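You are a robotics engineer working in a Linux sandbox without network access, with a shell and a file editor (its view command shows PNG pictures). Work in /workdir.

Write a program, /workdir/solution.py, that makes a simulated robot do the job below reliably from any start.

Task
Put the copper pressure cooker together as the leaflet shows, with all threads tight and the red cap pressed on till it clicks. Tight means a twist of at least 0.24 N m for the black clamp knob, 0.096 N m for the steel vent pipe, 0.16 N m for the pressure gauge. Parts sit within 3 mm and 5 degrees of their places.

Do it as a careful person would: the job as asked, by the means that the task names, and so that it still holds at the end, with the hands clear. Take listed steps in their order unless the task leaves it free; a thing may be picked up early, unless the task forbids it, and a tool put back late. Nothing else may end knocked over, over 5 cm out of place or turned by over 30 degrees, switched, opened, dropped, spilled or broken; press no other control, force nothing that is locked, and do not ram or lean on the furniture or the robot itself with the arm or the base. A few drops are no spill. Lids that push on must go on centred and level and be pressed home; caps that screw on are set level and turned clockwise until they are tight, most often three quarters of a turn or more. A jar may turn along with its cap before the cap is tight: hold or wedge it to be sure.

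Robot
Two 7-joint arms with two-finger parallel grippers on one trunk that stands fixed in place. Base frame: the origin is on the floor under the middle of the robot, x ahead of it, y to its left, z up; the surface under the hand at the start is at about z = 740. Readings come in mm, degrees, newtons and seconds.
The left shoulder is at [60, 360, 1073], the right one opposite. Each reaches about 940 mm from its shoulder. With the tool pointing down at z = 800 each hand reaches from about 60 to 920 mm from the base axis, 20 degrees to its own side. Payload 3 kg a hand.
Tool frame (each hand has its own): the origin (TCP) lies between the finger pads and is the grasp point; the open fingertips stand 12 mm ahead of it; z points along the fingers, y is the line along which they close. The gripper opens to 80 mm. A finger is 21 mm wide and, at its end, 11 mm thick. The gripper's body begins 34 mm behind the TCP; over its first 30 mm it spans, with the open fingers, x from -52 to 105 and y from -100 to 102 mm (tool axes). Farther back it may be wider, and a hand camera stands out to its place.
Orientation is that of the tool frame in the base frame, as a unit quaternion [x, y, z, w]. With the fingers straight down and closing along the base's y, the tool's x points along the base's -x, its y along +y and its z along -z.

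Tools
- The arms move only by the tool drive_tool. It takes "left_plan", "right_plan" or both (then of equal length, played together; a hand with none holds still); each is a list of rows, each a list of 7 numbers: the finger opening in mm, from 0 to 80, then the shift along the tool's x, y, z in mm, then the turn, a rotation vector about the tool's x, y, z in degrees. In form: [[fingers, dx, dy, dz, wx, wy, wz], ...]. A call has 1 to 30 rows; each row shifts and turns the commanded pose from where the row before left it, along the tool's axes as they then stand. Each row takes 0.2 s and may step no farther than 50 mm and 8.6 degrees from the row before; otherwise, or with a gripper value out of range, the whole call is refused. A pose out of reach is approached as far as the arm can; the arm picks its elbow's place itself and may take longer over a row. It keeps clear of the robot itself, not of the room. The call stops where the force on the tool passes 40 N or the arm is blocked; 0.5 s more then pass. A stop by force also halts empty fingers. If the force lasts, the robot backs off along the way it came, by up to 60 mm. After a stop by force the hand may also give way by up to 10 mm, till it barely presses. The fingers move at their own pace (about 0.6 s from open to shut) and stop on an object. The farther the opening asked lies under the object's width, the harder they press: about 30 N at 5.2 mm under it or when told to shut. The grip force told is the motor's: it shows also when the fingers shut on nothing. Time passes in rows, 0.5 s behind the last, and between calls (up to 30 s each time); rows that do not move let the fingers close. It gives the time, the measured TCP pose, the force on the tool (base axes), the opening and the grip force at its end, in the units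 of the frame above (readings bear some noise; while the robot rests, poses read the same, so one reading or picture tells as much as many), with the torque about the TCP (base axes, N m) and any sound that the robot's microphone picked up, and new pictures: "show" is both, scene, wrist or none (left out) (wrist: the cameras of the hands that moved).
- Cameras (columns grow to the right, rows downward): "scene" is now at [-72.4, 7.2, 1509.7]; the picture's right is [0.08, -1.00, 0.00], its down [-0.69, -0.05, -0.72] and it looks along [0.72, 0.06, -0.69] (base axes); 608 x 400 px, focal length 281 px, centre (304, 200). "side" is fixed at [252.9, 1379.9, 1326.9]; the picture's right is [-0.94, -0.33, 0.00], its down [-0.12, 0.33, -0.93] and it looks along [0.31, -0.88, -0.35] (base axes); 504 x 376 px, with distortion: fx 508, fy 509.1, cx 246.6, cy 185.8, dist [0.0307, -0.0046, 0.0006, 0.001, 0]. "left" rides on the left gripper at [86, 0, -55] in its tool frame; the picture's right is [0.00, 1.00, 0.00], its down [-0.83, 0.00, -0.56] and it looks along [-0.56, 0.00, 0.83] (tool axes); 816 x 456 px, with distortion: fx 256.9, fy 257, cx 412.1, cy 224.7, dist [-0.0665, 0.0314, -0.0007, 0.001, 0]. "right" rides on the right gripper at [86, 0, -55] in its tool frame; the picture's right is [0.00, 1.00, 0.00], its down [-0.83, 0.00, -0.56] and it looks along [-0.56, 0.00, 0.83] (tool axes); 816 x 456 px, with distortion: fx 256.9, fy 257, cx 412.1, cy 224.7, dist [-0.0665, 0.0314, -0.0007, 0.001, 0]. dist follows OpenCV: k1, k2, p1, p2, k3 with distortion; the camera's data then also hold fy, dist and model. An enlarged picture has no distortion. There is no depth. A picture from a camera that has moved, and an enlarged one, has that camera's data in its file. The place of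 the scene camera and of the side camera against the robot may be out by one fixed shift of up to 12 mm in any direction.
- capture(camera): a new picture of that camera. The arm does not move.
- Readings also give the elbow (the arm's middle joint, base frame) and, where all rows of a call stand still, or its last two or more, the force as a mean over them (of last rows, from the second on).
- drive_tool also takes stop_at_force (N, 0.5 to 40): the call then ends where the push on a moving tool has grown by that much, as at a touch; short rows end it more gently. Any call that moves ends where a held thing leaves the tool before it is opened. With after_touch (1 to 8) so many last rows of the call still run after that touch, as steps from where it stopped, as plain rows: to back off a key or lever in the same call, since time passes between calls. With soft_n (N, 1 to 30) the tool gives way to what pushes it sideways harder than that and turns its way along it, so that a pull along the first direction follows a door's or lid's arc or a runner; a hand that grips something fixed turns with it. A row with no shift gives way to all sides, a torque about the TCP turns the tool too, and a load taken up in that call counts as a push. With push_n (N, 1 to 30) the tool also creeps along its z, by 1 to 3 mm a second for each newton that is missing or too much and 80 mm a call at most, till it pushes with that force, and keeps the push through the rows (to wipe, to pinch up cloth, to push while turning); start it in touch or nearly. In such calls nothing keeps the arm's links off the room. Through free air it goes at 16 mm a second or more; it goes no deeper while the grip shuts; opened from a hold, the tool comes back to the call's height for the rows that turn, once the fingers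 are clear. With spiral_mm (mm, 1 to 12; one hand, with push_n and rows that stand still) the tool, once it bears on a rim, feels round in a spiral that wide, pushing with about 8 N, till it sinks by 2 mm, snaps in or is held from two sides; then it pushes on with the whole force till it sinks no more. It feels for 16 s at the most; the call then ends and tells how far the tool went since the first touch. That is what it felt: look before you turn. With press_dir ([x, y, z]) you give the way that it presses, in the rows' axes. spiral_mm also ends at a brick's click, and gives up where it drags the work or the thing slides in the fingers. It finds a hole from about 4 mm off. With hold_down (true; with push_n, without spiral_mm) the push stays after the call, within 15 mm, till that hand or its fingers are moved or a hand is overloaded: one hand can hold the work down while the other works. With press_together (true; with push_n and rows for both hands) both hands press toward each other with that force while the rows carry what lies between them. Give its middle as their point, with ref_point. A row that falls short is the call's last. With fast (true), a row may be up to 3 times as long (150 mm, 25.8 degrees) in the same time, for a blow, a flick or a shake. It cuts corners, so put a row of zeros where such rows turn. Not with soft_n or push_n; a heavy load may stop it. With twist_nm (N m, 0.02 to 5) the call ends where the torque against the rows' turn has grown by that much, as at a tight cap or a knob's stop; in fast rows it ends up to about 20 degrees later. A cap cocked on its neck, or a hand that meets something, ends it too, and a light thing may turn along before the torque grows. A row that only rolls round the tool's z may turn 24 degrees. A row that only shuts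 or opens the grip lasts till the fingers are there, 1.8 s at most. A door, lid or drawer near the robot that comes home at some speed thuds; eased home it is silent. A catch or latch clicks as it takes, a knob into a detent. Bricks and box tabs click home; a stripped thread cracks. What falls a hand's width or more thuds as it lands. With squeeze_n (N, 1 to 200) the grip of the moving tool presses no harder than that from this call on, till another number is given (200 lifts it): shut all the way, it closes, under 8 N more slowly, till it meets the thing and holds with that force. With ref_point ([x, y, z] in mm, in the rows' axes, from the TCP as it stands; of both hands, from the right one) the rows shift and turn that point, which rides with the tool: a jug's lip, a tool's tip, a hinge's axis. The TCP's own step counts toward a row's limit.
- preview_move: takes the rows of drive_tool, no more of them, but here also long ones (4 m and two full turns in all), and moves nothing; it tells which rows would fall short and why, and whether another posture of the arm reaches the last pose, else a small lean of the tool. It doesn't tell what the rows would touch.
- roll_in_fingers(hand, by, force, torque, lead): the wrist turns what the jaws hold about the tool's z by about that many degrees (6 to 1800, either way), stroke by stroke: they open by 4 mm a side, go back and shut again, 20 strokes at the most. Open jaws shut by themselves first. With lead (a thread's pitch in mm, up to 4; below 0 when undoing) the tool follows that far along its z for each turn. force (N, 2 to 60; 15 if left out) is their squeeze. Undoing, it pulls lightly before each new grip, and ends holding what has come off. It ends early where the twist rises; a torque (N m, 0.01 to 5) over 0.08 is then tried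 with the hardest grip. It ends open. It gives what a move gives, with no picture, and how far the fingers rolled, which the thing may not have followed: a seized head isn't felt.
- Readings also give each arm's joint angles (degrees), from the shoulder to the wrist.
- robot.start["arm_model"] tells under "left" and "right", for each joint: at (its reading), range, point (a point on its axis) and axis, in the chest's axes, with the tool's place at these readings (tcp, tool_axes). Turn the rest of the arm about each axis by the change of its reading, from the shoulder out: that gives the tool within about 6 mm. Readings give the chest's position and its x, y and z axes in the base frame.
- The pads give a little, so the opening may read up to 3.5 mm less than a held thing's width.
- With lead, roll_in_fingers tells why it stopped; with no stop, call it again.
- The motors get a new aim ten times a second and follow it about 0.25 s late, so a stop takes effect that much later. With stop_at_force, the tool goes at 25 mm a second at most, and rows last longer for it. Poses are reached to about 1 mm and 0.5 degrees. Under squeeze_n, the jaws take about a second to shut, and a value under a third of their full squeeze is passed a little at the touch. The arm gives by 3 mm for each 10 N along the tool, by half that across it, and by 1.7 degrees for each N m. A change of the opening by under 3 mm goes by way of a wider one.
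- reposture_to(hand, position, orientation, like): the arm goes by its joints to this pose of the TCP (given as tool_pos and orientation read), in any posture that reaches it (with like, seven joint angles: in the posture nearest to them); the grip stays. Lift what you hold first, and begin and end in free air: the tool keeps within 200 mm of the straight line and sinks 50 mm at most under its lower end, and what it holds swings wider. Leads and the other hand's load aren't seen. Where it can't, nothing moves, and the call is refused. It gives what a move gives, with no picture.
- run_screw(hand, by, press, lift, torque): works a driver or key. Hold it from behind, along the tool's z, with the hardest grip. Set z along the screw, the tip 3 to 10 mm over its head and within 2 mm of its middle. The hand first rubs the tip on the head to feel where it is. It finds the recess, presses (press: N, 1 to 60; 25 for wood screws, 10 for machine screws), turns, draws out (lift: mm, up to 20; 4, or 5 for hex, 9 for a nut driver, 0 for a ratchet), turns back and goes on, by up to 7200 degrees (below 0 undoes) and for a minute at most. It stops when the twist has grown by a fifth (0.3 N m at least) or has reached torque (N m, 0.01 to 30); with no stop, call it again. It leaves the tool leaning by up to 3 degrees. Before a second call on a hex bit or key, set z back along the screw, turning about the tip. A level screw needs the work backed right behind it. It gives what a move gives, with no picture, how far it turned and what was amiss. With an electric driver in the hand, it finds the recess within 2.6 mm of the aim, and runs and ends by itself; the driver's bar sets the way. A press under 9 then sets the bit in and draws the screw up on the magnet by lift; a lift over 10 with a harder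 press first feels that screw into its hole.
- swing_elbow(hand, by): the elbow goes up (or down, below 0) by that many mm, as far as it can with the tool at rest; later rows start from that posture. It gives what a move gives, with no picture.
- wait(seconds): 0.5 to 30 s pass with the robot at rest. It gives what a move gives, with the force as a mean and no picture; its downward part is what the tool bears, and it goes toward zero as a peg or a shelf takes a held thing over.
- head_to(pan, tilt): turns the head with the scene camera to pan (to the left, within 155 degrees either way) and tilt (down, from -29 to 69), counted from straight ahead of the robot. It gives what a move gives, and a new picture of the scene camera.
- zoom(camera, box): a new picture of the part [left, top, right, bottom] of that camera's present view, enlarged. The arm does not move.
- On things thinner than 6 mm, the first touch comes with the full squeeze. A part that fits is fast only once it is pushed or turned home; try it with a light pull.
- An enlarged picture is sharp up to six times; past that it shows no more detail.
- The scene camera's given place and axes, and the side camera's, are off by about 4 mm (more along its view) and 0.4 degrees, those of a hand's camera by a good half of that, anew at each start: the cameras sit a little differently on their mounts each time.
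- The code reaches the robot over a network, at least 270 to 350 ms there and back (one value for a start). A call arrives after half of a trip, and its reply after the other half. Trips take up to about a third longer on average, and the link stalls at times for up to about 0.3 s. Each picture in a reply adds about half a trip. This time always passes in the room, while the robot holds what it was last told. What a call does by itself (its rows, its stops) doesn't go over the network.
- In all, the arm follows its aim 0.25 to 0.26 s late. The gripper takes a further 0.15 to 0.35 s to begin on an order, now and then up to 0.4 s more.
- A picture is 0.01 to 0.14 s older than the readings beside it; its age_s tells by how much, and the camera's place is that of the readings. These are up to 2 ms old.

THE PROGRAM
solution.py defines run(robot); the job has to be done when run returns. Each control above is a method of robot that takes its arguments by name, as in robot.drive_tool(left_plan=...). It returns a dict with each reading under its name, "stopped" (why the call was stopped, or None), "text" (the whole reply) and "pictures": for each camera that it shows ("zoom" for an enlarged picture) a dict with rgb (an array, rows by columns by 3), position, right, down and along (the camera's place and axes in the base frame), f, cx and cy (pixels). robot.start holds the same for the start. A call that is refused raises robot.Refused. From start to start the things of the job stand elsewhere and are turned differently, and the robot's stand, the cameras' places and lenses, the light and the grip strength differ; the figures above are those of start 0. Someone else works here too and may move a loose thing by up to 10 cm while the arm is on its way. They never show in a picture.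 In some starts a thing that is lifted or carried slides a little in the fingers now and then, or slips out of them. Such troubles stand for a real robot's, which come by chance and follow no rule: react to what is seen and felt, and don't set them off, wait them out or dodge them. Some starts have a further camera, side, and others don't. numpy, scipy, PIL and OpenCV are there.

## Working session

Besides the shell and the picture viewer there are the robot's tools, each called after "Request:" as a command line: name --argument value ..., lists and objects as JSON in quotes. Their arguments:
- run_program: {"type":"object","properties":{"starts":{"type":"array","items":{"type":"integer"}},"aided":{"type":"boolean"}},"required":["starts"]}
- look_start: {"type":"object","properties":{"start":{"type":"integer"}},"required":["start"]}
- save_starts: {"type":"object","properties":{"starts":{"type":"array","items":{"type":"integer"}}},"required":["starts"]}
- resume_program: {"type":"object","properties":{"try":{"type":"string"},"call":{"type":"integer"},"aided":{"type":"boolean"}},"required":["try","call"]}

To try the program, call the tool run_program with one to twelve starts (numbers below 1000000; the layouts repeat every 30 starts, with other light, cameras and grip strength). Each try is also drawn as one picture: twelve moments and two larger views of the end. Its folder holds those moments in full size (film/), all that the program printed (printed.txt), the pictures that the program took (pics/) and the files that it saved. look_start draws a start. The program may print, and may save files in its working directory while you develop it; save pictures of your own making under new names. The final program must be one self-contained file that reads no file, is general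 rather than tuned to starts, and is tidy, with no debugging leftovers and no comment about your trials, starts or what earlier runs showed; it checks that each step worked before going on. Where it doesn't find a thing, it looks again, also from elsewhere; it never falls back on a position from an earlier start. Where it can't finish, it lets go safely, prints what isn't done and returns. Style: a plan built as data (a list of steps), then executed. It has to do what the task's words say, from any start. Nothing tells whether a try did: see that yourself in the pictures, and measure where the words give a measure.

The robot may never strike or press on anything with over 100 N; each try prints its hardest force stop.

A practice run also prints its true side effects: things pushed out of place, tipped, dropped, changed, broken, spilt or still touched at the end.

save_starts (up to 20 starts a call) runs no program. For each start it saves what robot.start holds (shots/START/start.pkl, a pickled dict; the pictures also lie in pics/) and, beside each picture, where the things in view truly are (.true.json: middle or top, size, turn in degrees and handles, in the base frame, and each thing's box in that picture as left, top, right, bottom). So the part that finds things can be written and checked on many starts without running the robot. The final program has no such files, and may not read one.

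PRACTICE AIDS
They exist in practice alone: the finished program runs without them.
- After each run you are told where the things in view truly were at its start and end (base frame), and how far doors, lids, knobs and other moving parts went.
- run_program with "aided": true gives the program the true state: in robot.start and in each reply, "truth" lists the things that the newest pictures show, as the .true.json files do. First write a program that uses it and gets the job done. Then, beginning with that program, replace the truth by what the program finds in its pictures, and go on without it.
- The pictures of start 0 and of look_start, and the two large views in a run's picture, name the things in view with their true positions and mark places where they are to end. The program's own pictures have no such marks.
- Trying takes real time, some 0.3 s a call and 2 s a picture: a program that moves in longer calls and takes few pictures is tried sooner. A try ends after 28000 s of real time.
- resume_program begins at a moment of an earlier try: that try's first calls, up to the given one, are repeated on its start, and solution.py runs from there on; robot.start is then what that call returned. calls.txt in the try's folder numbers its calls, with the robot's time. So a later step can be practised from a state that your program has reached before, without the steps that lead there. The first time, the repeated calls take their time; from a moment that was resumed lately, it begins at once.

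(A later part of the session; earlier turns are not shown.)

Request:
run_program --starts '[0,1,2,5,6,14,17,23]' --aided true

```text
start 0: the program ran to its end; ended at 277 s after 96 calls; force stops 0; side effects: none; picture: runs/042_start0/film.png
truly, at the start (base frame, mm): copper cooker pot middle [740.0, 146.0, 800.0], turned -90.0 degrees; cross trivet middle [851.0, 349.0, 748.0], turned -47.0 degrees; steel steamer insert middle [883.0, -63.0, 771.0], turned -103.0 degrees; blue sealing ring middle [752.0, 483.0, 745.0], turned -65.0 degrees; steel cooker lid middle [701.0, -266.0, 764.0], turned 127.0 degrees; brass valve weight middle [594.0, 119.0, 761.0], turned -87.0 degrees; black clamp knob middle [584.0, 366.0, 749.0], turned -5.0 degrees; black clamp knob middle [732.0, 499.0, 749.0], turned 54.0 degrees; steel vent pipe middle [597.0, 198.0, 764.0], turned -106.0 degrees; red safety cap middle [576.0, 255.0, 756.0], turned 15.0 degrees; pressure gauge middle [593.0, 21.0, 771.0], turned -90.0 degrees
truly, at the end (base frame, mm): copper cooker pot middle [740.0, 146.0, 800.0], turned -90.0 degrees; cross trivet middle [739.0, 145.0, 753.0], turned -91.0 degrees; steel steamer insert middle [883.0, -63.0, 771.0], turned -103.0 degrees; blue sealing ring middle [752.0, 483.0, 745.0], turned -65.0 degrees; steel cooker lid middle [701.0, -266.0, 764.0], turned 127.0 degrees; brass valve weight middle [594.0, 119.0, 761.0], turned -87.0 degrees; black clamp knob middle [584.0, 366.0, 749.0], turned -5.0 degrees; black clamp knob middle [732.0, 499.0, 749.0], turned 54.0 degrees; steel vent pipe middle [597.0, 198.0, 764.0], turned -106.0 degrees; red safety cap middle [576.0, 255.0, 756.0], turned 15.0 degrees; pressure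 gauge middle [593.0, 21.0, 771.0], turned -90.0 degrees

start 1: the program ran to its end; ended at 328 s after 120 calls; force stops 0; side effects: none; picture: runs/042_start1/film.png
truly, at the start (base frame, mm): copper cooker pot middle [740.0, 4.0, 800.0], turned -90.0 degrees; cross trivet middle [855.0, 217.0, 748.0], turned -29.0 degrees; steel steamer insert middle [890.0, -174.0, 771.0], turned -70.0 degrees; blue sealing ring middle [690.0, 284.0, 745.0], turned -91.0 degrees; steel cooker lid middle [710.0, -353.0, 764.0], turned 131.0 degrees; brass valve weight middle [593.0, -21.0, 761.0], turned -90.0 degrees; black clamp knob middle [647.0, 198.0, 751.0], turned -77.0 degrees; black clamp knob middle [700.0, 274.0, 749.0], turned -87.0 degrees; steel vent pipe middle [580.0, -215.0, 756.0], turned 50.0 degrees; red safety cap middle [543.0, 73.0, 748.0], turned -126.0 degrees; pressure gauge middle [543.0, -168.0, 763.0], turned 154.0 degrees
truly, at the end (base frame, mm): copper cooker pot middle [740.0, 4.0, 800.0], turned -90.0 degrees; cross trivet middle [741.0, 3.0, 753.0], turned -88.0 degrees; steel steamer insert middle [890.0, -174.0, 771.0], turned -70.0 degrees; blue sealing ring middle [690.0, 284.0, 745.0], turned -91.0 degrees; steel cooker lid middle [710.0, -353.0, 764.0], turned 131.0 degrees; brass valve weight middle [593.0, -21.0, 761.0], turned -90.0 degrees; black clamp knob middle [647.0, 198.0, 751.0], turned -77.0 degrees; black clamp knob middle [700.0, 274.0, 749.0], turned -87.0 degrees; steel vent pipe middle [580.0, -215.0, 756.0], turned 50.0 degrees; red safety cap middle [543.0, 73.0, 748.0], turned -126.0 degrees; pressure gauge middle [543.0, -168.0, 763.0], turned 154.0 degrees

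start 2: the program ran to its end; ended at 595 s after 227 calls; force stops 0; side effects: none; picture: runs/042_start2/film.png
truly, at the start (base frame, mm): copper cooker pot middle [776.0, -31.0, 800.0], turned -90.0 degrees; cross trivet middle [895.0, 178.0, 748.0], turned -53.0 degrees; steel steamer insert middle [921.0, -201.0, 771.0], turned -90.0 degrees; blue sealing ring middle [741.0, 298.0, 745.0], turned -105.0 degrees; steel cooker lid middle [728.0, -317.0, 764.0], turned -23.0 degrees; brass valve weight middle [649.0, 134.0, 757.0], turned -86.0 degrees; black clamp knob middle [650.0, 245.0, 749.0], turned -89.0 degrees; black clamp knob middle [735.0, 320.0, 749.0], turned 154.0 degrees; steel vent pipe middle [683.0, 164.0, 756.0], turned -81.0 degrees; red safety cap middle [626.0, -104.0, 756.0], turned -91.0 degrees; pressure gauge middle [629.0, -156.0, 771.0], turned -90.0 degrees
truly, at the end (base frame, mm): copper cooker pot middle [776.0, -31.0, 800.0], turned -90.0 degrees; cross trivet middle [776.0, -32.0, 753.0], turned -109.0 degrees; steel steamer insert middle [921.0, -201.0, 771.0], turned -90.0 degrees; blue sealing ring middle [741.0, 298.0, 745.0], turned -105.0 degrees; steel cooker lid middle [728.0, -317.0, 764.0], turned -23.0 degrees; brass valve weight middle [649.0, 134.0, 757.0], turned -86.0 degrees; black clamp knob middle [650.0, 245.0, 749.0], turned -89.0 degrees; black clamp knob middle [735.0, 320.0, 749.0], turned 154.0 degrees; steel vent pipe middle [683.0, 164.0, 756.0], turned -81.0 degrees; red safety cap middle [626.0, -104.0, 756.0], turned -91.0 degrees; pressure gauge middle [628.0, -158.0, 771.0], turned -91.0 degrees
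mount trivet: forced slip.
centre trivet: the gauge met something in the pot.
Not done: the trivet is 1.4 mm and 19.3 degrees off its place, where the fingers can't get at it

start 5: the program ran to its end; ended at 429 s after 162 calls; force stops 0; side effects: none; picture: runs/042_start5/film.png
truly, at the start (base frame, mm): copper cooker pot middle [740.0, -66.0, 800.0], turned -90.0 degrees; cross trivet middle [881.0, 154.0, 748.0], turned 145.0 degrees; steel steamer insert middle [885.0, -237.0, 771.0], turned -90.0 degrees; blue sealing ring middle [683.0, 262.0, 745.0], turned -118.0 degrees; steel cooker lid middle [695.0, -354.0, 764.0], turned -19.0 degrees; brass valve weight middle [595.0, -73.0, 761.0], turned -89.0 degrees; black clamp knob middle [656.0, 122.0, 749.0], turned 17.0 degrees; black clamp knob middle [703.0, 237.0, 749.0], turned 43.0 degrees; steel vent pipe middle [573.0, 131.0, 756.0], turned 0.0 degrees; red safety cap middle [545.0, -131.0, 748.0], turned -67.0 degrees; pressure gauge middle [593.0, -191.0, 771.0], turned -90.0 degrees
truly, at the end (base frame, mm): copper cooker pot middle [740.0, -66.0, 800.0], turned -90.0 degrees; cross trivet middle [740.0, -65.0, 753.0], turned 179.0 degrees; steel steamer insert middle [885.0, -237.0, 771.0], turned -90.0 degrees; blue sealing ring middle [683.0, 262.0, 745.0], turned -118.0 degrees; steel cooker lid middle [695.0, -354.0, 764.0], turned -19.0 degrees; brass valve weight middle [595.0, -73.0, 761.0], turned -89.0 degrees; black clamp knob middle [656.0, 122.0, 749.0], turned 17.0 degrees; black clamp knob middle [703.0, 237.0, 749.0], turned 43.0 degrees; steel vent pipe middle [573.0, 131.0, 756.0], turned 0.0 degrees; red safety cap middle [545.0, -131.0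, 748.0], turned -67.0 degrees; pressure gauge middle [594.0, -192.0, 771.0], turned -90.0 degrees

start 6: the program ran to its end; ended at 311 s after 115 calls; force stops 0; side effects: none; picture: runs/042_start6/film.png
truly, at the start (base frame, mm): copper cooker pot middle [776.0, 110.0, 800.0], turned -90.0 degrees; cross trivet middle [894.0, 319.0, 748.0], turned -45.0 degrees; steel steamer insert middle [887.0, -109.0, 771.0], turned -69.0 degrees; blue sealing ring middle [738.0, 435.0, 745.0], turned -96.0 degrees; steel cooker lid middle [715.0, -281.0, 764.0], turned -57.0 degrees; brass valve weight middle [629.0, 85.0, 761.0], turned -90.0 degrees; black clamp knob middle [597.0, 330.0, 749.0], turned 177.0 degrees; black clamp knob middle [642.0, 430.0, 751.0], turned 47.0 degrees; steel vent pipe middle [585.0, 199.0, 756.0], turned 176.0 degrees; red safety cap middle [577.0, 49.0, 748.0], turned -159.0 degrees; pressure gauge middle [629.0, -15.0, 771.0], turned -90.0 degrees
truly, at the end (base frame, mm): copper cooker pot middle [776.0, 110.0, 800.0], turned -90.0 degrees; cross trivet middle [777.0, 110.0, 753.0], turned -90.0 degrees; steel steamer insert middle [887.0, -109.0, 771.0], turned -69.0 degrees; blue sealing ring middle [738.0, 435.0, 745.0], turned -96.0 degrees; steel cooker lid middle [715.0, -281.0, 764.0], turned -57.0 degrees; brass valve weight middle [629.0, 85.0, 761.0], turned -90.0 degrees; black clamp knob middle [597.0, 330.0, 749.0], turned 177.0 degrees; black clamp knob middle [642.0, 430.0, 751.0], turned 47.0 degrees; steel vent pipe middle [585.0, 199.0, 756.0], turned 176.0 degrees; red safety cap middle [577.0, 49.0, 748.0], turned -159.0 degrees; pressure gauge middle [629.0, -15.0, 771.0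], turned -90.0 degrees

start 14: the program ran to its end; ended at 422 s after 172 calls; force stops 0; side effects: none; picture: runs/042_start14/film.png
truly, at the start (base frame, mm): copper cooker pot middle [776.0, 40.0, 800.0], turned -90.0 degrees; cross trivet middle [871.0, 245.0, 748.0], turned -45.0 degrees; steel steamer insert middle [940.0, -166.0, 771.0], turned -90.0 degrees; blue sealing ring middle [718.0, 354.0, 745.0], turned -101.0 degrees; steel cooker lid middle [726.0, -330.0, 764.0], turned 114.0 degrees; brass valve weight middle [629.0, 15.0, 761.0], turned -90.0 degrees; black clamp knob middle [733.0, 355.0, 749.0], turned 117.0 degrees; black clamp knob middle [614.0, 206.0, 749.0], turned 44.0 degrees; steel vent pipe middle [572.0, 115.0, 756.0], turned 30.0 degrees; red safety cap middle [629.0, -35.0, 756.0], turned -90.0 degrees; pressure gauge middle [629.0, -85.0, 771.0], turned -90.0 degrees
truly, at the end (base frame, mm): copper cooker pot middle [776.0, 40.0, 800.0], turned -90.0 degrees; cross trivet middle [774.0, 39.0, 753.0], turned -89.0 degrees; steel steamer insert middle [940.0, -166.0, 771.0], turned -90.0 degrees; blue sealing ring middle [718.0, 354.0, 745.0], turned -101.0 degrees; steel cooker lid middle [726.0, -330.0, 764.0], turned 114.0 degrees; brass valve weight middle [629.0, 15.0, 761.0], turned -90.0 degrees; black clamp knob middle [733.0, 355.0, 749.0], turned 117.0 degrees; black clamp knob middle [614.0, 206.0, 749.0], turned 44.0 degrees; steel vent pipe middle [572.0, 115.0, 756.0], turned 30.0 degrees; red safety cap middle [629.0, -35.0, 756.0], turned -90.0 degrees; pressure gauge middle [629.0, -85.0, 771.0], turned -90.0 degrees

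start 17: the program ran to its end; ended at 937 s after 353 calls; force stops 0; side effects: none; picture: runs/042_start17/film.png
truly, at the start (base frame, mm): copper cooker pot middle [740.0, 146.0, 800.0], turned -90.0 degrees; cross trivet middle [891.0, 372.0, 748.0], turned -43.0 degrees; steel steamer insert middle [895.0, -63.0, 771.0], turned -122.0 degrees; blue sealing ring middle [681.0, 415.0, 745.0], turned -88.0 degrees; steel cooker lid middle [702.0, -243.0, 764.0], turned -134.0 degrees; brass valve weight middle [680.0, 407.0, 753.0], turned 9.0 degrees; black clamp knob middle [607.0, 313.0, 749.0], turned -113.0 degrees; black clamp knob middle [562.0, 380.0, 749.0], turned 35.0 degrees; steel vent pipe middle [572.0, 497.0, 756.0], turned -7.0 degrees; red safety cap middle [593.0, 71.0, 756.0], turned -90.0 degrees; pressure gauge middle [600.0, -91.0, 763.0], turned -55.0 degrees
truly, at the end (base frame, mm): copper cooker pot middle [740.0, 146.0, 800.0], turned -90.0 degrees; cross trivet middle [739.0, 147.0, 753.0], turned 179.0 degrees; steel steamer insert middle [895.0, -63.0, 771.0], turned -122.0 degrees; blue sealing ring middle [681.0, 415.0, 745.0], turned -88.0 degrees; steel cooker lid middle [702.0, -243.0, 764.0], turned -134.0 degrees; brass valve weight middle [680.0, 407.0, 753.0], turned 9.0 degrees; black clamp knob middle [607.0, 313.0, 749.0], turned -113.0 degrees; black clamp knob middle [562.0, 380.0, 749.0], turned 35.0 degrees; steel vent pipe middle [572.0, 497.0, 756.0], turned -7.0 degrees; red safety cap middle [593.0, 71.0, 756.0], turned -90.0 degrees; pressure gauge middle [688.0, -59.0, 763.0], turned 23.0 degrees
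mount trivet: the left hand was stopped on its way.
mount trivet: the trivet is not where it was.
centre trivet: the gauge met something in the pot.

start 23: the program ran to its end; ended at 274 s after 98 calls; force stops 0; side effects: none; picture: runs/042_start23/film.png
truly, at the start (base frame, mm): copper cooker pot middle [740.0, 146.0, 800.0], turned -90.0 degrees; cross trivet middle [849.0, 354.0, 748.0], turned -47.0 degrees; steel steamer insert middle [880.0, -62.0, 771.0], turned -103.0 degrees; blue sealing ring middle [685.0, 436.0, 745.0], turned -61.0 degrees; steel cooker lid middle [693.0, -250.0, 764.0], turned -80.0 degrees; brass valve weight middle [593.0, 121.0, 761.0], turned -90.0 degrees; black clamp knob middle [677.0, 419.0, 749.0], turned -143.0 degrees; black clamp knob middle [539.0, 377.0, 749.0], turned -48.0 degrees; steel vent pipe middle [601.0, 181.0, 764.0], turned -95.0 degrees; red safety cap middle [584.0, 343.0, 748.0], turned 168.0 degrees; pressure gauge middle [548.0, 4.0, 763.0], turned 90.0 degrees
truly, at the end (base frame, mm): copper cooker pot middle [740.0, 146.0, 800.0], turned -90.0 degrees; cross trivet middle [738.0, 145.0, 753.0], turned -91.0 degrees; steel steamer insert middle [880.0, -62.0, 771.0], turned -103.0 degrees; blue sealing ring middle [685.0, 436.0, 745.0], turned -61.0 degrees; steel cooker lid middle [693.0, -250.0, 764.0], turned -80.0 degrees; brass valve weight middle [593.0, 121.0, 761.0], turned -90.0 degrees; black clamp knob middle [677.0, 419.0, 749.0], turned -143.0 degrees; black clamp knob middle [539.0, 377.0, 749.0], turned -48.0 degrees; steel vent pipe middle [601.0, 181.0, 764.0], turned -95.0 degrees; red safety cap middle [584.0, 343.0, 748.0], turned 168.0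 degrees; pressure gauge middle [548.0, 4.0, 763.0], turned 90.0 degrees
```

```bash
cd /workdir; for s in 0 1 2 5 6 14 17 23; do echo "== $s"; grep -E "NUDGE|TROUBLE|INSPECTED|FORCED" runs/042_start$s/log.txt | cut -c1-220; done; cat dev/spy.py
```

```text
== 0
FORCED OFF [4.1 1.1 0. ] False
[266s c93 cpu155]   INSPECTED trivet [-0.4 -0.9  1. ] [-0.2  0.3  1.1]  TRUE trivet [739.0, 145.0, 753.0] y-91.0 T0 err[ 0.4 -0.2 -0.3]  TRUE pot [740.0, 146.0, 800.0] y-90.0 T0 err[-0.  -0.3 -0.6]
== 1
FORCED OFF [4.5 5.7 0. ] False
[318s c118 cpu173]   INSPECTED trivet [ 0.9 -1.   0.9] [-0.2  0.9 -1.9]  TRUE trivet [741.0, 3.0, 753.0] y-88.0 T0 err[-0.3  0.1 -0.2]  TRUE pot [740.0, 4.0, 800.0] y-90.0 T0 err[-0.1  0.1 -0.5]
== 2
FORCED OFF [ 1.7 -4.   0. ] True
[298s c104 cpu157]   TROUBLE forced slip
[376s c136 cpu187] NUDGE [774.7 -21.4 748.3] T2.7 y-19.8
[427s c155 cpu194]   TROUBLE the gauge met something in the pot
[427s c155 cpu194]   TROUBLE the gauge met something in the pot
[488s c185 cpu203] NUDGE [774.8 -21.7 748.3] T2.7 y-19.7
== 5
FORCED OFF [-6.6 -0.6  0. ] False
[324s c115 cpu170]   INSPECTED trivet [ 2.8 -0.7  1.1] [ 0.1  0.2 -0. ]  TRUE trivet [743.0, -67.0, 753.0] y180.0 T0 err[-0.2 -0.1  0.5]  TRUE pot [740.0, -66.0, 800.0] y-90.0 T0 err[ 0.2 -0.5 -0.1]
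[324s c115 cpu170] NUDGE [742.9 -67.1 745.8] T0.1 y-0.0
[419s c160 cpu180]   INSPECTED trivet [-0.6  1.8  0.7] [-0.4  0.3  0.6]  TRUE trivet [740.0, -65.0, 753.0] y179.0 T0 err[-0.5 -0.4 -0.3]  TRUE pot [740.0, -66.0, 800.0] y-90.0 T0 err[ 0.2 -0.9 -0.4]
== 6
FORCED OFF [-3.1  3.3  0. ] False
[299s c112 cpu150]   INSPECTED trivet [ 2.1 -0.6  1.2] [ 0.2 -0.  -0.6]  TRUE trivet [777.0, 110.0, 753.0] y-90.0 T0 err[0.7 0.  0.1]  TRUE pot [776.0, 110.0, 800.0] y-90.0 T0 err[-0.4  0.5 -0.5]
== 14
FORCED OFF [-1.4 -4.4  0. ] False
[301s c116 cpu154]   INSPECTED trivet [1.4 2.3 1. ] [-0.2  0.5 -1.8]  TRUE trivet [776.0, 42.0, 753.0] y-88.0 T0 err[ 0.4 -0.  -0.1]  TRUE pot [776.0, 40.0, 800.0] y-90.0 T0 err[-0.7 -0.4 -0.5]
[301s c116 cpu154] NUDGE [776.4  42.  745.2] T0.2 y-88.0
[410s c169 cpu168]   INSPECTED trivet [-0.9 -1.   1.3] [ 0.   0.6 -1.4]  TRUE trivet [774.0, 39.0, 753.0] y-89.0 T0 err[ 0.  -0.2  0.1]  TRUE pot [776.0, 40.0, 800.0] y-90.0 T0 err[-0.7 -0.3 -0.6]
== 17
[228s c75 cpu152]   TROUBLE the left hand was stopped on its way
[354s c111 cpu247]   TROUBLE the trivet is not where it was
FORCED OFF [-3.5 -1.3  0. ] False
[529s c193 cpu324]   INSPECTED trivet [2.  1.3 0.9] [0.3 0.  1.2]  TRUE trivet [742.0, 148.0, 753.0] y179.0 T0 err[ 0.2 -0.1 -0.3]  TRUE pot [740.0, 146.0, 800.0] y-90.0 T0 err[ 0.3  0.3 -0.6]
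[529s c193 cpu324] NUDGE [742.1 147.9 745. ] T0.2 y178.9
[731s c264 cpu556]   TROUBLE the gauge met something in the pot
[731s c264 cpu556]   TROUBLE the gauge met something in the pot
[827s c300 cpu588] NUDGE [741.6 148.2 745. ] T0.2 y178.7
[928s c351 cpu600]   INSPECTED trivet [-1.   0.   0.7] [0.6 0.3 0.8]  TRUE trivet [739.0, 147.0, 753.0] y179.0 T0 err[ 0.1 -0.5 -0.4]  TRUE pot [740.0, 146.0, 800.0] y-90.0 T0 err[ 0.2  0.1 -0.5]
== 23
FORCED OFF [4.1 4.3 0. ] False
[264s c96 cpu148]   INSPECTED trivet [-1.3 -1.   1.1] [-0.3  0.3  1.2]  TRUE trivet [738.0, 145.0, 753.0] y-91.0 T0 err[ 0.5 -0.5  0.2]  TRUE pot [740.0, 146.0, 800.0] y-90.0 T0 err[-0.  -0.5 -0.3]

# ---- dev spying (not part of the solution)
import pickle, time, sys, traceback, os, resource
np.set_printoptions(precision=1, suppress=True, linewidth=220)
import builtins
def log(*a):
    with open('log.txt','a') as f: builtins.print(*a,file=f)
SPY={'n':0,'cell':None,'save':[]}
def now(): 
    return f"[{SPY['cell'].link.readings['time_s']:.0f}s c{SPY['n']} cpu{time.process_time():.0f}]"
def pp(P): return 'None' if P is None else f"{place_of(P)} T{tilt_of(P):.1f} y{heading(P[:3,0]):.1f}"
def wrap_method(cls,name,after):
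    old=getattr(cls,name)
    def new(self,*a,**k):
        r=old(self,*a,**k); after(self,r,*a,**k); return r
    setattr(cls,name,new)
_ci=Cell.__init__
def ci(self,robot): SPY['cell']=self; _ci(self,robot)
Cell.__init__=ci
def _call(self,r,control,**k):
    SPY['n']+=1
    for h in ('left','right'):
        e=self.readings[h+'_elbow']; j=self.readings[h+'_joint angles']
        if abs(e[1])>SPY.get(h,(0,))[0]: SPY[h]=(abs(e[1]),SPY['n'],j[:4])
    ex=[l[:110] for l in r['text'].splitlines() if l.startswith('heard') or ('stopped' in l and 'as much as was asked' not in l) or 'out of reach' in l]
    if ex and control!='swing_elbow': log(now(),'   !',control,ex)
wrap_method(Link,'call',_call)
LAST={}
_loc=locate
def locate(shape,guesses,views,offsets,leeway,others=()):
    r=_loc(shape,guesses,views,offsets,leeway,others); LAST.update(shape=shape,guess=guesses[0],views=views,res=r,others=others); return r
def draw(tag,things=None):
    ims=[]
    for v in LAST['views'][-4:]:
        im=np.ascontiguousarray(v.rgb.copy())
        for sh,pose in things or [(LAST['shape'],LAST['res'][0])]:
            for p in v.project(v.outline(sh,pose,LAST['others'])[0]): cv2.circle(im,tuple(np.round(p*16).astype(int)),16,(0,255,0),-1,cv2.LINE_AA,4)
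        ims.append(cv2.resize(im,(816,456)))
    cv2.imwrite('d%04d_%s.jpg'%(SPY['n'],tag.replace(' ','_')),np.hstack(ims)[...,::-1])
def packed(v): 
    n={id(p.shape):p.name for p in SPY['cell'].parts.values()}
    return dict(pic={k:(cv2.imencode('.png',x)[1] if k=='rgb' else x) for k,x in v.picture.items()},camera=v.camera,tool=v.tool,width=SPY['cell'].arm.width,load=[(n[id(s)],P) for s,P in v.blinds if id(s) in n])
def keep(tag,views,**k):
    c=SPY['cell']
    with open('views.pkl','ab') as f: pickle.dump(dict(tag=tag,n=SPY['n'],views=[packed(v) for v in views],poses={n:p.pose for n,p in c.parts.items() if p is not c.load},truth=c.link.readings.get('truth'),**k),f)
def guarded(cls,name,label):
    old=getattr(cls,name)
    def new(self,*a,**k):
        c=SPY['cell']; nm=(a[0] if a else c.load).name; ok=False
        try: r=old(self,*a,**k); ok=True; return r
        finally:
            if LAST:
                P,s=LAST['res']; g=LAST['guess']
                log(now(),f"  {label} {nm} {pp(P) if label=='track' else ''} d{carry(P,LAST['shape'].middle)-carry(g,LAST['shape'].middle)} r{turn_of(P@inverse(g))} s{s:.2f}"+('' if ok else ' FAILED')+(f' w{c.arm.width}' if label=='hold' else ''))
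                draw(label+'_'+nm)
                if not ok or s<0.5 or label=='hold': keep(label,LAST['views'],name=nm,guess=g,res=P)
    setattr(cls,name,new)
guarded(Scout,'track','track'); guarded(Scout,'check_hold','hold')
wrap_method(Scout,'find_large',lambda s,r,part,plan:log(now(),'  large',part.name,pp(part.pose)))
_lr=Scout.look_round
def lr(self,part,**k): LAST['round']=_lr(self,part,**k); return LAST['round']
Scout.look_round=lr
_id=Scout.identify
def idf(self,place,suspects):
    _id(self,place,suspects); f=[p for p in suspects if p.pose is not None]
    V=LAST['round']; keep('identify',V,place=place,suspects=[p.name for p in suspects])
    if f:
        p=f[0]; o=self.cell.scenery([p]); LAST.update(views=V,others=o); draw('id_'+p.name,[(p.shape,p.pose)])
        log(now(),'  id',place,p.name,pp(p.pose),'mid',p.middle,'s%.2f tone %.1f'%(fit(p.shape,p.pose,V,[.05]*6,.7,o)[1],tone_error(p,p.pose,V,o)),truth(p))
    else: log(now(),'  id',place,'nothing')
Scout.identify=idf
wrap_method(Scout,'find_small',lambda s,r,plan:keep('survey',plan.views))
wrap_method(Camera,'calibrate',lambda s,r:log(now(),'  calib',r,place_of(s.mount)))


def lean_(H): return round(180-float(tilt_of(H)))
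def desc(m): return m.arm.name[0]+'/'.join(str(lean_(s.hand))+(f'd{s.drop:.0f}' if s.drop else '')+(f's{s.stroke:.0f}' if s.stroke else '') for s in m.stances)+f'({m.cost:.0f}) w{m.grip.width} at {place_of(m.stations[-1].pose)}'
wrap_method(Planner,'first_move',lambda s,r,part,t:log(now(),'  move',part.name,desc(r)))
wrap_method(Planner,'visit',lambda s,r,part,*a,**k:log(now(),'  visit',part.name,desc(r)))
def announce(name):
    old=getattr(Fitter,name)
    def new(self,*a,**k):
        log(now(),name.upper(),a[0].name if a else '')
        try: return old(self,*a,**k)
        except Trouble as e: log(now(),'  TROUBLE',e); raise
    setattr(Fitter,name,new)
for n in ('mount','centre','screw','press','recover'): announce(n)
def _lower(self,r,depth,*a,**k):
    c=SPY['cell']; log(now(),f'  lower {depth:.1f} touch={r} F{self.force}',('load '+pp(self.pose@c.hold)) if c.load else place_of(self.pose))
wrap_method(Arm,'lower',_lower)
def _wind(self,r,angle,about,**k):
    if angle>0: log(now(),f"  wind {angle:.0f} T{self.torque_about(about):.3f} F{self.force} w{self.width} gf{self.reading('grip_force')} off{(place_of(self.pose)-about)}")
wrap_method(Arm,'wind',_wind)
TQ=[]
wrap_method(Arm,'torque_about',lambda s,r,p:TQ.append(r))
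wrap_method(Fitter,'try_torque',lambda s,r,part,goal:log(now(),f"  torque {r[1]:.3f} gf{s.cell.arm.reading('grip_force')} goal {goal:.3f} turned {part.turned:.0f}",' '.join(f'{t:.2f}' for t in TQ[-r[0]//TRIAL_STEP:]),'F',s.cell.arm.force))
def truth(part,pose=None):
    T=SPY['cell'].link.readings.get('truth')
    if not T: return ''
    T=T['things'] if isinstance(T,dict) else T
    mid=carry(part.pose if pose is None else pose,part.shape.middle*Z); c=[t for t in T if part.name.split()[-1] in t['name']]
    if not c: return ' (no truth)'
    t=min(c,key=lambda t:np.linalg.norm(mid-t['centre'])); return f" TRUE {part.name} {t['centre']} y{t['yaw']} T{t['tilt']} err{mid-t['centre']}"
def _insp(self,r,part,height=None):
    m=part.motion(part.pose,part.seat.pose(part.base,height)); log(now(),'  INSPECTED',part.name,part.middle-carry(m,part.middle),turn_of(m),truth(part),truth(part.base))
wrap_method(Fitter,'inspect',_insp)
def _set(self,r,part,seat,stance):
    c=self.cell; log(now(),'  set_on',pp(inverse(c.parts[seat.base].pose)@c.arm.pose@c.hold),'F',c.arm.force,truth(part,c.arm.pose@c.hold) if stance.drop else '',truth(c.parts[seat.base]) if stance.drop else '')
wrap_method(Arm,'stir',lambda s,r,radius,*a:log(now(),'  STIR',radius,pp(s.pose@SPY['cell'].hold),s.force))
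wrap_method(Scout,'find_fallen',lambda s,r,part,plan:log(now(),'  fallen',part.name,pp(r),truth(part,r) if r is not None else ''))
wrap_method(Fitter,'set_on',_set)
wrap_method(Fitter,'slide',lambda s,r,m:log(now(),'  SLID',desc(m),pp(s.cell.parts['lid'].pose),truth(s.cell.parts['pot'])))
wrap_method(Cell,'way_up',lambda s,r,arm:np.linalg.norm(place_of(r)-place_of(arm.aim))>1 and log(now(),'  WAY UP',place_of(r)-place_of(arm.aim)))
def spied(run):
    def wrapped(robot):
        try: run(robot)
        except Exception as e:
            log(traceback.format_exc()); print('CRASH',repr(e)[:150])
        log(now(),'mem',resource.getrusage(resource.RUSAGE_SELF).ru_maxrss//1024,'ELBOW',SPY['left'],SPY['right'])
    return wrapped
run=spied(run)
```

```bash
cd /workdir && sed -n '/MOUNT trivet/,$p' runs/042_start17/log.txt | cut -c1-230; echo; sed -n '/FORCED/,$p' runs/042_start2/log.txt | cut -c1-230
```

```text
[170s c60 cpu83] MOUNT trivet
[170s c60 cpu151]   move trivet l8/8(7) w3.5 at [786. 588. 740.]
[206s c63 cpu151]   track trivet [891.5 372.6 739.9] T0.3 y-43.4 d[-0.1  0.1  0.1] r[ 0.   0.1 -0. ] s0.67
[210s c65 cpu152]   track trivet [891.1 372.6 740.1] T0.3 y-43.1 d[-0.  0.  0.] r[ 0.1  0.1 -0. ] s0.66
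[218s c69 cpu152]   lower 12.0 touch=False F[ 0.2 -0.1  0.3] [857.7 402.9 756.5]
[225s c74 cpu152]   hold trivet  d[-0.5 -0.6  0.2] r[-0.3  0.3 -0.3] s0.71 w1.8
[228s c75 cpu152]    ! drive_tool ['stopped in row 9 (left hand): the held thing left the tool; the commanded pose is now the measured one']
[228s c75 cpu152]   TROUBLE the left hand was stopped on its way
[228s c75 cpu152] RECOVER 
[263s c97 cpu153]   large pot [739.8 146.9 739.1] T0.4 y-89.9
[263s c97 cpu153]   large ring [680.3 416.4 740.3] T0.4 y-0.0
[278s c101 cpu178]   fallen lid [ 701.5 -242.9  741.1] T0.1 y-133.6  TRUE lid [702.0, -243.0, 764.0] y-134.0 T0 err[-0.4  0.1  1.5]
[278s c101 cpu178]   large lid [ 701.5 -242.9  741.1] T0.1 y-133.6
[278s c101 cpu178]   large insert [896.4 -62.3 739.3] T0.2 y-0.0
[278s c101 cpu180]   large trivet [859.8 434.8 739.8] T0.1 y-43.0
[278s c101 cpu180]   large board [593.2 146.5 739.9] T0.1 y90.0
[278s c101 cpu180]   large leaflet [1012.8  146.8  740.3] T0.1 y0.2
[310s c105 cpu186]   id [605.  -82.5 740. ] gauge [599.4 -91.1 785.8] T179.7 y180.0 mid [599.5 -91.1 762.9] s0.70 tone 0.7  TRUE gauge [600.0, -91.0, 763.0] y-55.0 T180 err[-0.5 -0.1 -0.1]
[310s c105 cpu186] MOUNT trivet
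[310s c105 cpu244]   move trivet l8/8(4) w26 at [786. 588. 740.]
[349s c109 cpu245]   track trivet [861.3 433.9 740. ] T0.3 y-43.0 d[-0.  -0.   0.1] r[0.  0.1 0. ] s0.64
[354s c111 cpu247]   track trivet [861.1 434.  740.4] T0.4 y-43.0 d[-0.2  0.  -3.9] r[-4.9  0.3  0. ] s0.31 FAILED
[354s c111 cpu247]   TROUBLE the trivet is not where it was
[354s c111 cpu247] RECOVER 
[389s c133 cpu248]   large pot [739.4 146.5 739.4] T0.5 y-89.8
[389s c133 cpu248]   large ring [679.7 415.8 740.5] T0.3 y-0.0
[389s c133 cpu248]   large lid [ 702.3 -242.9  740.1] T0.0 y-133.7
[389s c133 cpu249]   large insert [896.2 -62.3 739.2] T0.1 y-0.0
[389s c133 cpu251]   large trivet [859.1 498.9 739.9] T0.1 y-42.9
[389s c133 cpu251]   large board [592.7 146.  739.7] T0.2 y90.1
[389s c133 cpu251]   large leaflet [1012.3  146.7  740.5] T0.1 y0.1
[389s c133 cpu254] MOUNT trivet
[389s c133 cpu311]   move trivet l0/0(6) w3.5 at [786. 588. 740.]
[427s c136 cpu312]   track trivet [861.3 498.5 739.9] T0.1 y-43.0 d[ 0.4 -0.3 -0.1] r[0.  0.1 0.1] s0.65
[432s c138 cpu312]   track trivet [861.2 498.1 740.3] T0.1 y-43.0 d[-0.1 -0.   0.1] r[-0.  0.  0.] s0.71
[438s c141 cpu312]   lower 12.0 touch=False F[-0.4  0.1  0.4] [829.8 464.9 755.4]
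[444s c145 cpu313]   hold trivet  d[-0.7 -0.2  0.3] r[-0.2  0.6 -0.4] s0.77 w1.9
[448s c147 cpu313]   hold trivet  d[-0.  0. -0.] r[-0.  0.  0.] s0.82 w1.9
[453s c149 cpu313]   lower 18.0 touch=True F[ 0.6 -0.3  0.8] load [785.7 588.6 740.8] T0.2 y-133.3
[457s c151 cpu315]   move trivet l0/1d42(57) w26 at [739.5 146.5 744.1]
[463s c153 cpu315]   track trivet [785.1 588.3 740.5] T0.4 y-133.4 d[ 0.1 -0.  -0.1] r[-0.   0.1  0. ] s0.56
[467s c155 cpu316]   track trivet [785.2 588.  740.6] T0.4 y-133.2 d[-0.   0.  -0.1] r[0.  0.2 0.1] s0.64
[473s c157 cpu316]   lower 12.0 touch=False F[-0.2  0.2 -0.6] [784.6 589.1 758.2]
[481s c163 cpu317]   hold trivet  d[-0.3 -0.6  0.5] r[-0.2 -0.  -0.2] s0.76 w23.6
[486s c166 cpu318]   track pot [739.7 146.5 739.7] T0.5 y-62.6 d[0.  0.1 0.2] r[ 0.2 -0.   0.2] s0.69
[486s c167 cpu318]   hold trivet  d[-0.1  0.   0. ] r[ 0.2 -0.   0.1] s0.74 w23.6
[492s c170 cpu320]   track pot [739.7 146.5 740. ] T0.5 y-89.8 d[-0.   0.   0.1] r[0.1 0.  0. ] s0.68
[492s c171 cpu320]   hold trivet  d[ 0.1  0.  -0.1] r[ 0.1 -0.   0. ] s0.81 w23.6
[508s c178 cpu321]   lower 47.3 touch=False F[-0.6  0.9 -0.3] load [742.  146.9 790.4] T0.4 y-179.8
[516s c184 cpu321]   lower 3.4 touch=False F[-0.3 -0.5 -0.3] load [740.2 146.  786.9] T0.4 y-179.6
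[516s c184 cpu321]   set_on [ 0.2  0.2 47. ] T0.0 y-89.9 F [-0.3 -0.5 -0.3]  TRUE trivet [740.0, 146.0, 795.0] y-180.0 T0 err[ 0.2 -0.1 -0.4]  TRUE pot [740.0, 146.0, 800.0] y-90.0 T0 err[ 0.1  0.1 -0. ]
FORCED OFF [-3.5 -1.3  0. ] False
[529s c193 cpu323]   track pot [740.2 146.7 739.4] T0.4 y-89.8 d[ 0. -0. -0.] r[ 0. -0.  0.] s0.60
[529s c193 cpu324]   track trivet [742.1 147.9 745. ] T0.1 y178.9 d[ 0. -0.  0.] r[-0.  -0.1  0. ] s0.75
[529s c193 cpu324]   INSPECTED trivet [2.  1.3 0.9] [0.3 0.  1.2]  TRUE trivet [742.0, 148.0, 753.0] y179.0 T0 err[ 0.2 -0.1 -0.3]  TRUE pot [740.0, 146.0, 800.0] y-90.0 T0 err[ 0.3  0.3 -0.6]
[529s c193 cpu324] CENTRE trivet
[529s c193 cpu324] NUDGE [742.1 147.9 745. ] T0.2 y178.9
[529s c193 cpu524]   move gauge r65/25(12) w18.6 at [582. -71. 759.]
[571s c197 cpu524]   track gauge [599.3 -91.  785.1] T179.8 y180.0 d[-0.2  0.  -0.7] r[-0.3  0.3 -0. ] s0.66
[575s c199 cpu524]   track gauge [599.4 -91.1 785.5] T179.9 y180.0 d[ 0.1 -0.1  0.4] r[ 0.1 -0.   0. ] s0.71
[582s c202 cpu524]   lower 12.0 touch=False F[-0.4 -0.1 -0.2] [597.7 -86.9 780.6]
[587s c206 cpu524]   hold gauge  d[ 0.  -0.2  0.4] r[ 0.  -0.5  0.2] s0.74 w17.3
[592s c208 cpu525]   hold gauge  d[ 0.5 -0.1 -0.4] r[-0.   0.3 -0.4] s0.85 w17.3
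[597s c210 cpu525]   lower 18.0 touch=True F[-0.4 -0.5  0. ] load [582.1 -70.3 758.9] T89.8 y-179.9
[611s c218 cpu527]   id [582.1 -47.4 740. ] gauge [579.2 -75.9 748.9] T73.8 y93.5 mid [579.3 -53.9 755.3] s0.68 tone 0.5  TRUE gauge [579.0, -55.0, 755.0] y28.0 T74 err[0.3 1.1 0.3]
[611s c218 cpu550]   move gauge r39/35(4) w37.9 at [690. -60. 740.]
[643s c221 cpu551]   track gauge [579.  -76.1 748. ] T73.6 y93.4 d[-0.2 -0.2 -0.9] r[ 0.1  0.  -0.1] s0.74
[647s c223 cpu551]   track gauge [579.1 -76.1 748.1] T73.6 y93.4 d[0.1 0.  0.1] r[-0. -0.  0.] s0.74
[655s c227 cpu551]   lower 12.0 touch=False F[ 0.  -0.4  0.1] [579.8 -35.6 762.2]
[659s c230 cpu551]   hold gauge  d[ 0.3 -0.4 -0.3] r[ 0.1 -0.1 -0.2] s0.78 w36.3
[664s c232 cpu552]   hold gauge  d[ 0.7 -0.   2. ] r[-0.1 -0.5  0.2] s0.85 w36.3
[669s c234 cpu552]   lower 18.0 touch=True F[-0.4 -0.5  0.8] load [689.1 -59.9 740.3] T0.2 y48.5
[682s c241 cpu554]   id [689.1 -59.8 740. ] gauge [688.5 -60.1 740.7] T0.0 y-0.0 mid [688.5 -60.1 763.7] s0.54 tone 0.4  TRUE gauge [689.0, -60.0, 763.0] y20.0 T0 err[-0.5 -0.1  0.7]
[682s c241 cpu555]   move gauge l0/0(2) w37.9 at [756.6 161.8 754.6]
[694s c245 cpu555]   track gauge [689.1 -60.  739.8] T0.3 y-0.0 d[ 0.6 -0.  -0.9] r[ 0.3 -0.   0. ] s0.68
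[699s c247 cpu555]   track gauge [689.  -60.  740.1] T0.3 y0.0 d[-0.1 -0.1  0.1] r[0.3 0.  0. ] s0.68
[706s c250 cpu555]   lower 12.0 touch=False F[0.6 0.2 0.4] [689.6 -59.1 787.5]
[712s c255 cpu555]   hold gauge  d[-0.1 -0.4 -1. ] r[-0.1 -0.   0. ] s0.72 w36.3
[717s c257 cpu556]   hold gauge  d[ 0. -0.  0.] r[ 0.   0.1 -0. ] s0.80 w36.3
[731s c264 cpu556]   TROUBLE the gauge met something in the pot
[731s c264 cpu556]   TROUBLE the gauge met something in the pot
[731s c264 cpu556] RECOVER 
[742s c267 cpu556]   lower 50.0 touch=True F[ 0.6 -0.2 -0.1] load [688.9 -59.2 739.9] T0.1 y-0.0
[783s c292 cpu557]   large pot [739.6 147.  739.7] T0.5 y-90.1
[783s c292 cpu557]   large ring [680.3 416.2 740.4] T0.4 y-0.0
[797s c296 cpu582]   fallen lid [ 701.4 -242.9  741.3] T0.1 y-133.7  TRUE lid [702.0, -243.0, 764.0] y-134.0 T0 err[-0.6  0.2  1.7]
[797s c296 cpu582]   large lid [ 701.4 -242.9  741.3] T0.1 y-133.7
[797s c296 cpu582]   large insert [896.6 -62.  739.3] T0.4 y-0.1
[797s c296 cpu583]   large board [592.9 146.5 739.9] T0.2 y90.1
[797s c296 cpu583]   large leaflet [1012.4  147.1  740.7] T0.2 y0.2
[827s c300 cpu588]   id [687.5 -60.  740. ] gauge [687.7 -59.1 740.3] T0.0 y0.0 mid [687.7 -59.1 763.2] s0.58 tone 0.4  TRUE gauge [688.0, -59.0, 763.0] y21.0 T0 err[-0.3 -0.1  0.2]
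[827s c300 cpu588] CENTRE trivet
[827s c300 cpu588] NUDGE [741.6 148.2 745. ] T0.2 y178.7
[827s c300 cpu593]   move gauge l0/0(4) w37.9 at [756.1 162.1 754.9]
[844s c304 cpu593]   track gauge [687.8 -58.9 739.8] T0.3 y0.0 d[ 0.2  0.1 -0.5] r[0.3 0.  0. ] s0.67
[848s c306 cpu593]   track gauge [687.6 -58.9 740.5] T0.4 y0.0 d[-0.2 -0.1  0.5] r[ 0.4  0.1 -0. ] s0.61
[854s c308 cpu593]   lower 12.0 touch=False F[0.3 0.2 0.2] [686.9 -58.3 789.8]
[860s c312 cpu594]   hold gauge  d[-0.5  0.1  0.2] r[-0.2 -0.3 -0. ] s0.72 w36.2
[864s c314 cpu594]   hold gauge  d[0.  0.  4.6] r[-0.1  0.1 -0. ] s0.78 w36.0
[899s c335 cpu594]   hold gauge  d[-0. -0.  0.] r[-0.  -0.1 -0. ] s0.71 w36.0
[904s c337 cpu595]   lower 18.0 touch=True F[-0.8  0.6  0.4] load [689.3 -59.6 740.3] T0.3 y0.6
[915s c343 cpu597]   id [689.4 -59.5 740. ] gauge [688.5 -58.8 739.9] T0.0 y0.0 mid [688.5 -58.8 762.8] s0.63 tone 0.2  TRUE gauge [688.0, -59.0, 763.0] y23.0 T0 err[ 0.5  0.2 -0.2]
[915s c343 cpu597] MOUNT trivet
[928s c351 cpu599]   track pot [740.1 146.5 739.5] T0.4 y-89.9 d[ 0.  0. -0.] r[ 0. -0.  0.] s0.61
[928s c351 cpu600]   track trivet [739.2 146.4 744.9] T0.4 y179.3 d[-0.  0.  0.] r[-0.1 -0.1  0. ] s0.79
[928s c351 cpu600]   INSPECTED trivet [-1.   0.   0.7] [0.6 0.3 0.8]  TRUE trivet [739.0, 147.0, 753.0] y179.0 T0 err[ 0.1 -0.5 -0.4]  TRUE pot [740.0, 146.0, 800.0] y-90.0 T0 err[ 0.2  0.1 -0.5]
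[937s c353 cpu600] mem 329 ELBOW (471.4, 148, [-21.0, 57.5, 0.6, 74.9]) (444.3, 243, [22.2, -31.2, -34.9, 151.9])

FORCED OFF [ 1.7 -4.   0. ] True
[296s c103 cpu157]    ! drive_tool ['heard: thud']
[298s c104 cpu157]   TROUBLE forced slip
[298s c104 cpu157] RECOVER 
[336s c126 cpu158]   large pot [774.9 -31.8 739.7] T0.4 y-90.0
[336s c126 cpu158]   large ring [741.1 297.8 739.9] T0.2 y-0.0
[336s c126 cpu159]   large lid [ 728.2 -317.1  739.9] T0.0 y-22.7
[336s c126 cpu159]   large insert [ 920.8 -201.8  739.7] T0.3 y0.0
[347s c130 cpu173]   fallen trivet [775.  -21.6 748.3] T2.2 y-20.0  TRUE trivet [775.0, -22.0, 756.0] y-110.0 T3 err[-0.1  0.2 -0. ]
[347s c130 cpu173]   large trivet [775.  -21.6 748.3] T2.2 y-20.0
[347s c130 cpu174]   large board [628.7 -31.8 739.6] T0.1 y-90.0
[347s c130 cpu174]   large leaflet [1049.2  -32.2  740.5] T0.1 y-0.2
[347s c130 cpu177] MOUNT trivet
[376s c136 cpu183]   track pot [774.7 -31.1 739.7] T0.4 y-90.1 d[-0.  0.  0.] r[-0.  0. -0.] s0.62
[376s c136 cpu184]   track trivet [774.7 -21.4 748.3] T2.7 y-19.8 d[ 0.  0. -0.] r[ 0.  0. -0.] s0.84
[376s c136 cpu187] CENTRE trivet
[376s c136 cpu187] NUDGE [774.7 -21.4 748.3] T2.7 y-19.8
[376s c136 cpu193]   move gauge r0/0(4) w37.9 at [766.   -3.6 754.9]
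[394s c139 cpu193]   track gauge [ 627.4 -156.4  747.5] T2.3 y0.0 d[-0.3  0.2 -1.1] r[-1.3  2.   0. ] s0.63
[399s c141 cpu193]   track gauge [ 628.4 -155.9  748. ] T0.3 y-0.0 d[-0.   0.1 -0.1] r[-0.2  0.2 -0. ] s0.71
[406s c144 cpu193]   lower 12.0 touch=False F[-0.1 -0.2 -0.1] [ 628.1 -156.2  796.5]
[411s c148 cpu194]   hold gauge  d[ 0.3  0.2 -0.5] r[-0.1 -0.2 -0. ] s0.75 w36.4
[416s c151 cpu194]   hold gauge  d[-0.1 -0.   0.1] r[0.2 0.  0. ] s0.74 w36.4
[427s c155 cpu194]   TROUBLE the gauge met something in the pot
[427s c155 cpu194]   TROUBLE the gauge met something in the pot
[427s c155 cpu194] RECOVER 
[439s c159 cpu194]   lower 50.0 touch=True F[ 0.2 -0.5 -0.4] load [ 629.1 -156.4  748.5] T0.3 y-0.0
[474s c181 cpu195]   large pot [774.9 -31.3 739.8] T0.4 y-90.0
[474s c181 cpu195]   large ring [741.1 298.  740.2] T0.3 y0.0
[474s c181 cpu196]   large lid [ 728.1 -316.7  739.9] T0.1 y-22.7
[474s c181 cpu196]   large insert [ 921.2 -201.8  739.6] T0.4 y0.0
[474s c181 cpu197]   large board [628.9 -31.  739.5] T0.2 y-90.1
[474s c181 cpu197]   large leaflet [1049.6  -32.4  740.7] T0.1 y-0.1
[488s c185 cpu203]   id [ 635.  -152.5  747.6] gauge [ 629.1 -156.4  748.4] T0.0 y0.0 mid [ 629.1 -156.4  771.3] s0.76 tone 0.4  TRUE gauge [629.0, -156.0, 771.0] y-90.0 T0 err[ 0.1 -0.4  0.3]
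[488s c185 cpu203] CENTRE trivet
[488s c185 cpu203] NUDGE [774.8 -21.7 748.3] T2.7 y-19.7
[488s c185 cpu212]   move gauge r0/0(6) w37.9 at [766.1  -3.9 755. ]
[510s c189 cpu212]   track gauge [ 628.  -157.1  747.4] T2.5 y-0.0 d[-0.3 -0.  -1. ] r[-1.5  2.  -0. ] s0.61
[514s c191 cpu212]   track gauge [ 629.1 -156.3  748.1] T0.2 y0.0 d[-0.   0.1  0.1] r[-0.2  0.1 -0. ] s0.68
[521s c194 cpu212]   lower 12.0 touch=False F[-0.8  0.5  0.2] [ 630.  -157.   796.2]
[526s c198 cpu213]   hold gauge  d[ 0.2  0.4 -0.2] r[-0.1 -0.1 -0. ] s0.73 w36.8
[532s c201 cpu213]   hold gauge  d[ 0.  -0.   1.8] r[ 0.3 -0.   0. ] s0.74 w36.1
[553s c210 cpu213]   hold gauge  d[-0.1  0.   0.1] r[-0.2  0.  -0. ] s0.77 w36.1
[559s c212 cpu213]   lower 18.0 touch=True F[ 0.9  0.1 -0.2] load [ 628.4 -157.4  748.4] T0.3 y0.4
[571s c219 cpu216]   id [ 628.3 -157.5  740. ] gauge [ 628.3 -157.6  748.3] T0.0 y0.0 mid [ 628.3 -157.6  771.2] s0.72 tone 0.1  TRUE gauge [628.0, -158.0, 771.0] y-91.0 T0 err[0.3 0.4 0.2]
[571s c219 cpu216] MOUNT trivet
[582s c225 cpu218]   track pot [774.9 -31.3 739.6] T0.3 y-90.0 d[-0.  0.  0.] r[-0.  0.  0.] s0.65
[582s c225 cpu219]   track trivet [775.8 -31.7 745.3] T0.0 y-19.3 d[-0. -0.  0.] r[0. 0. 0.] s0.82
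[595s c227 cpu222] mem 281 ELBOW (457.1, 69, [-20.8, 55.7, 9.2, 82.7]) (409.2, 227, [10.6, -28.1, -23.9, 152.5])
```

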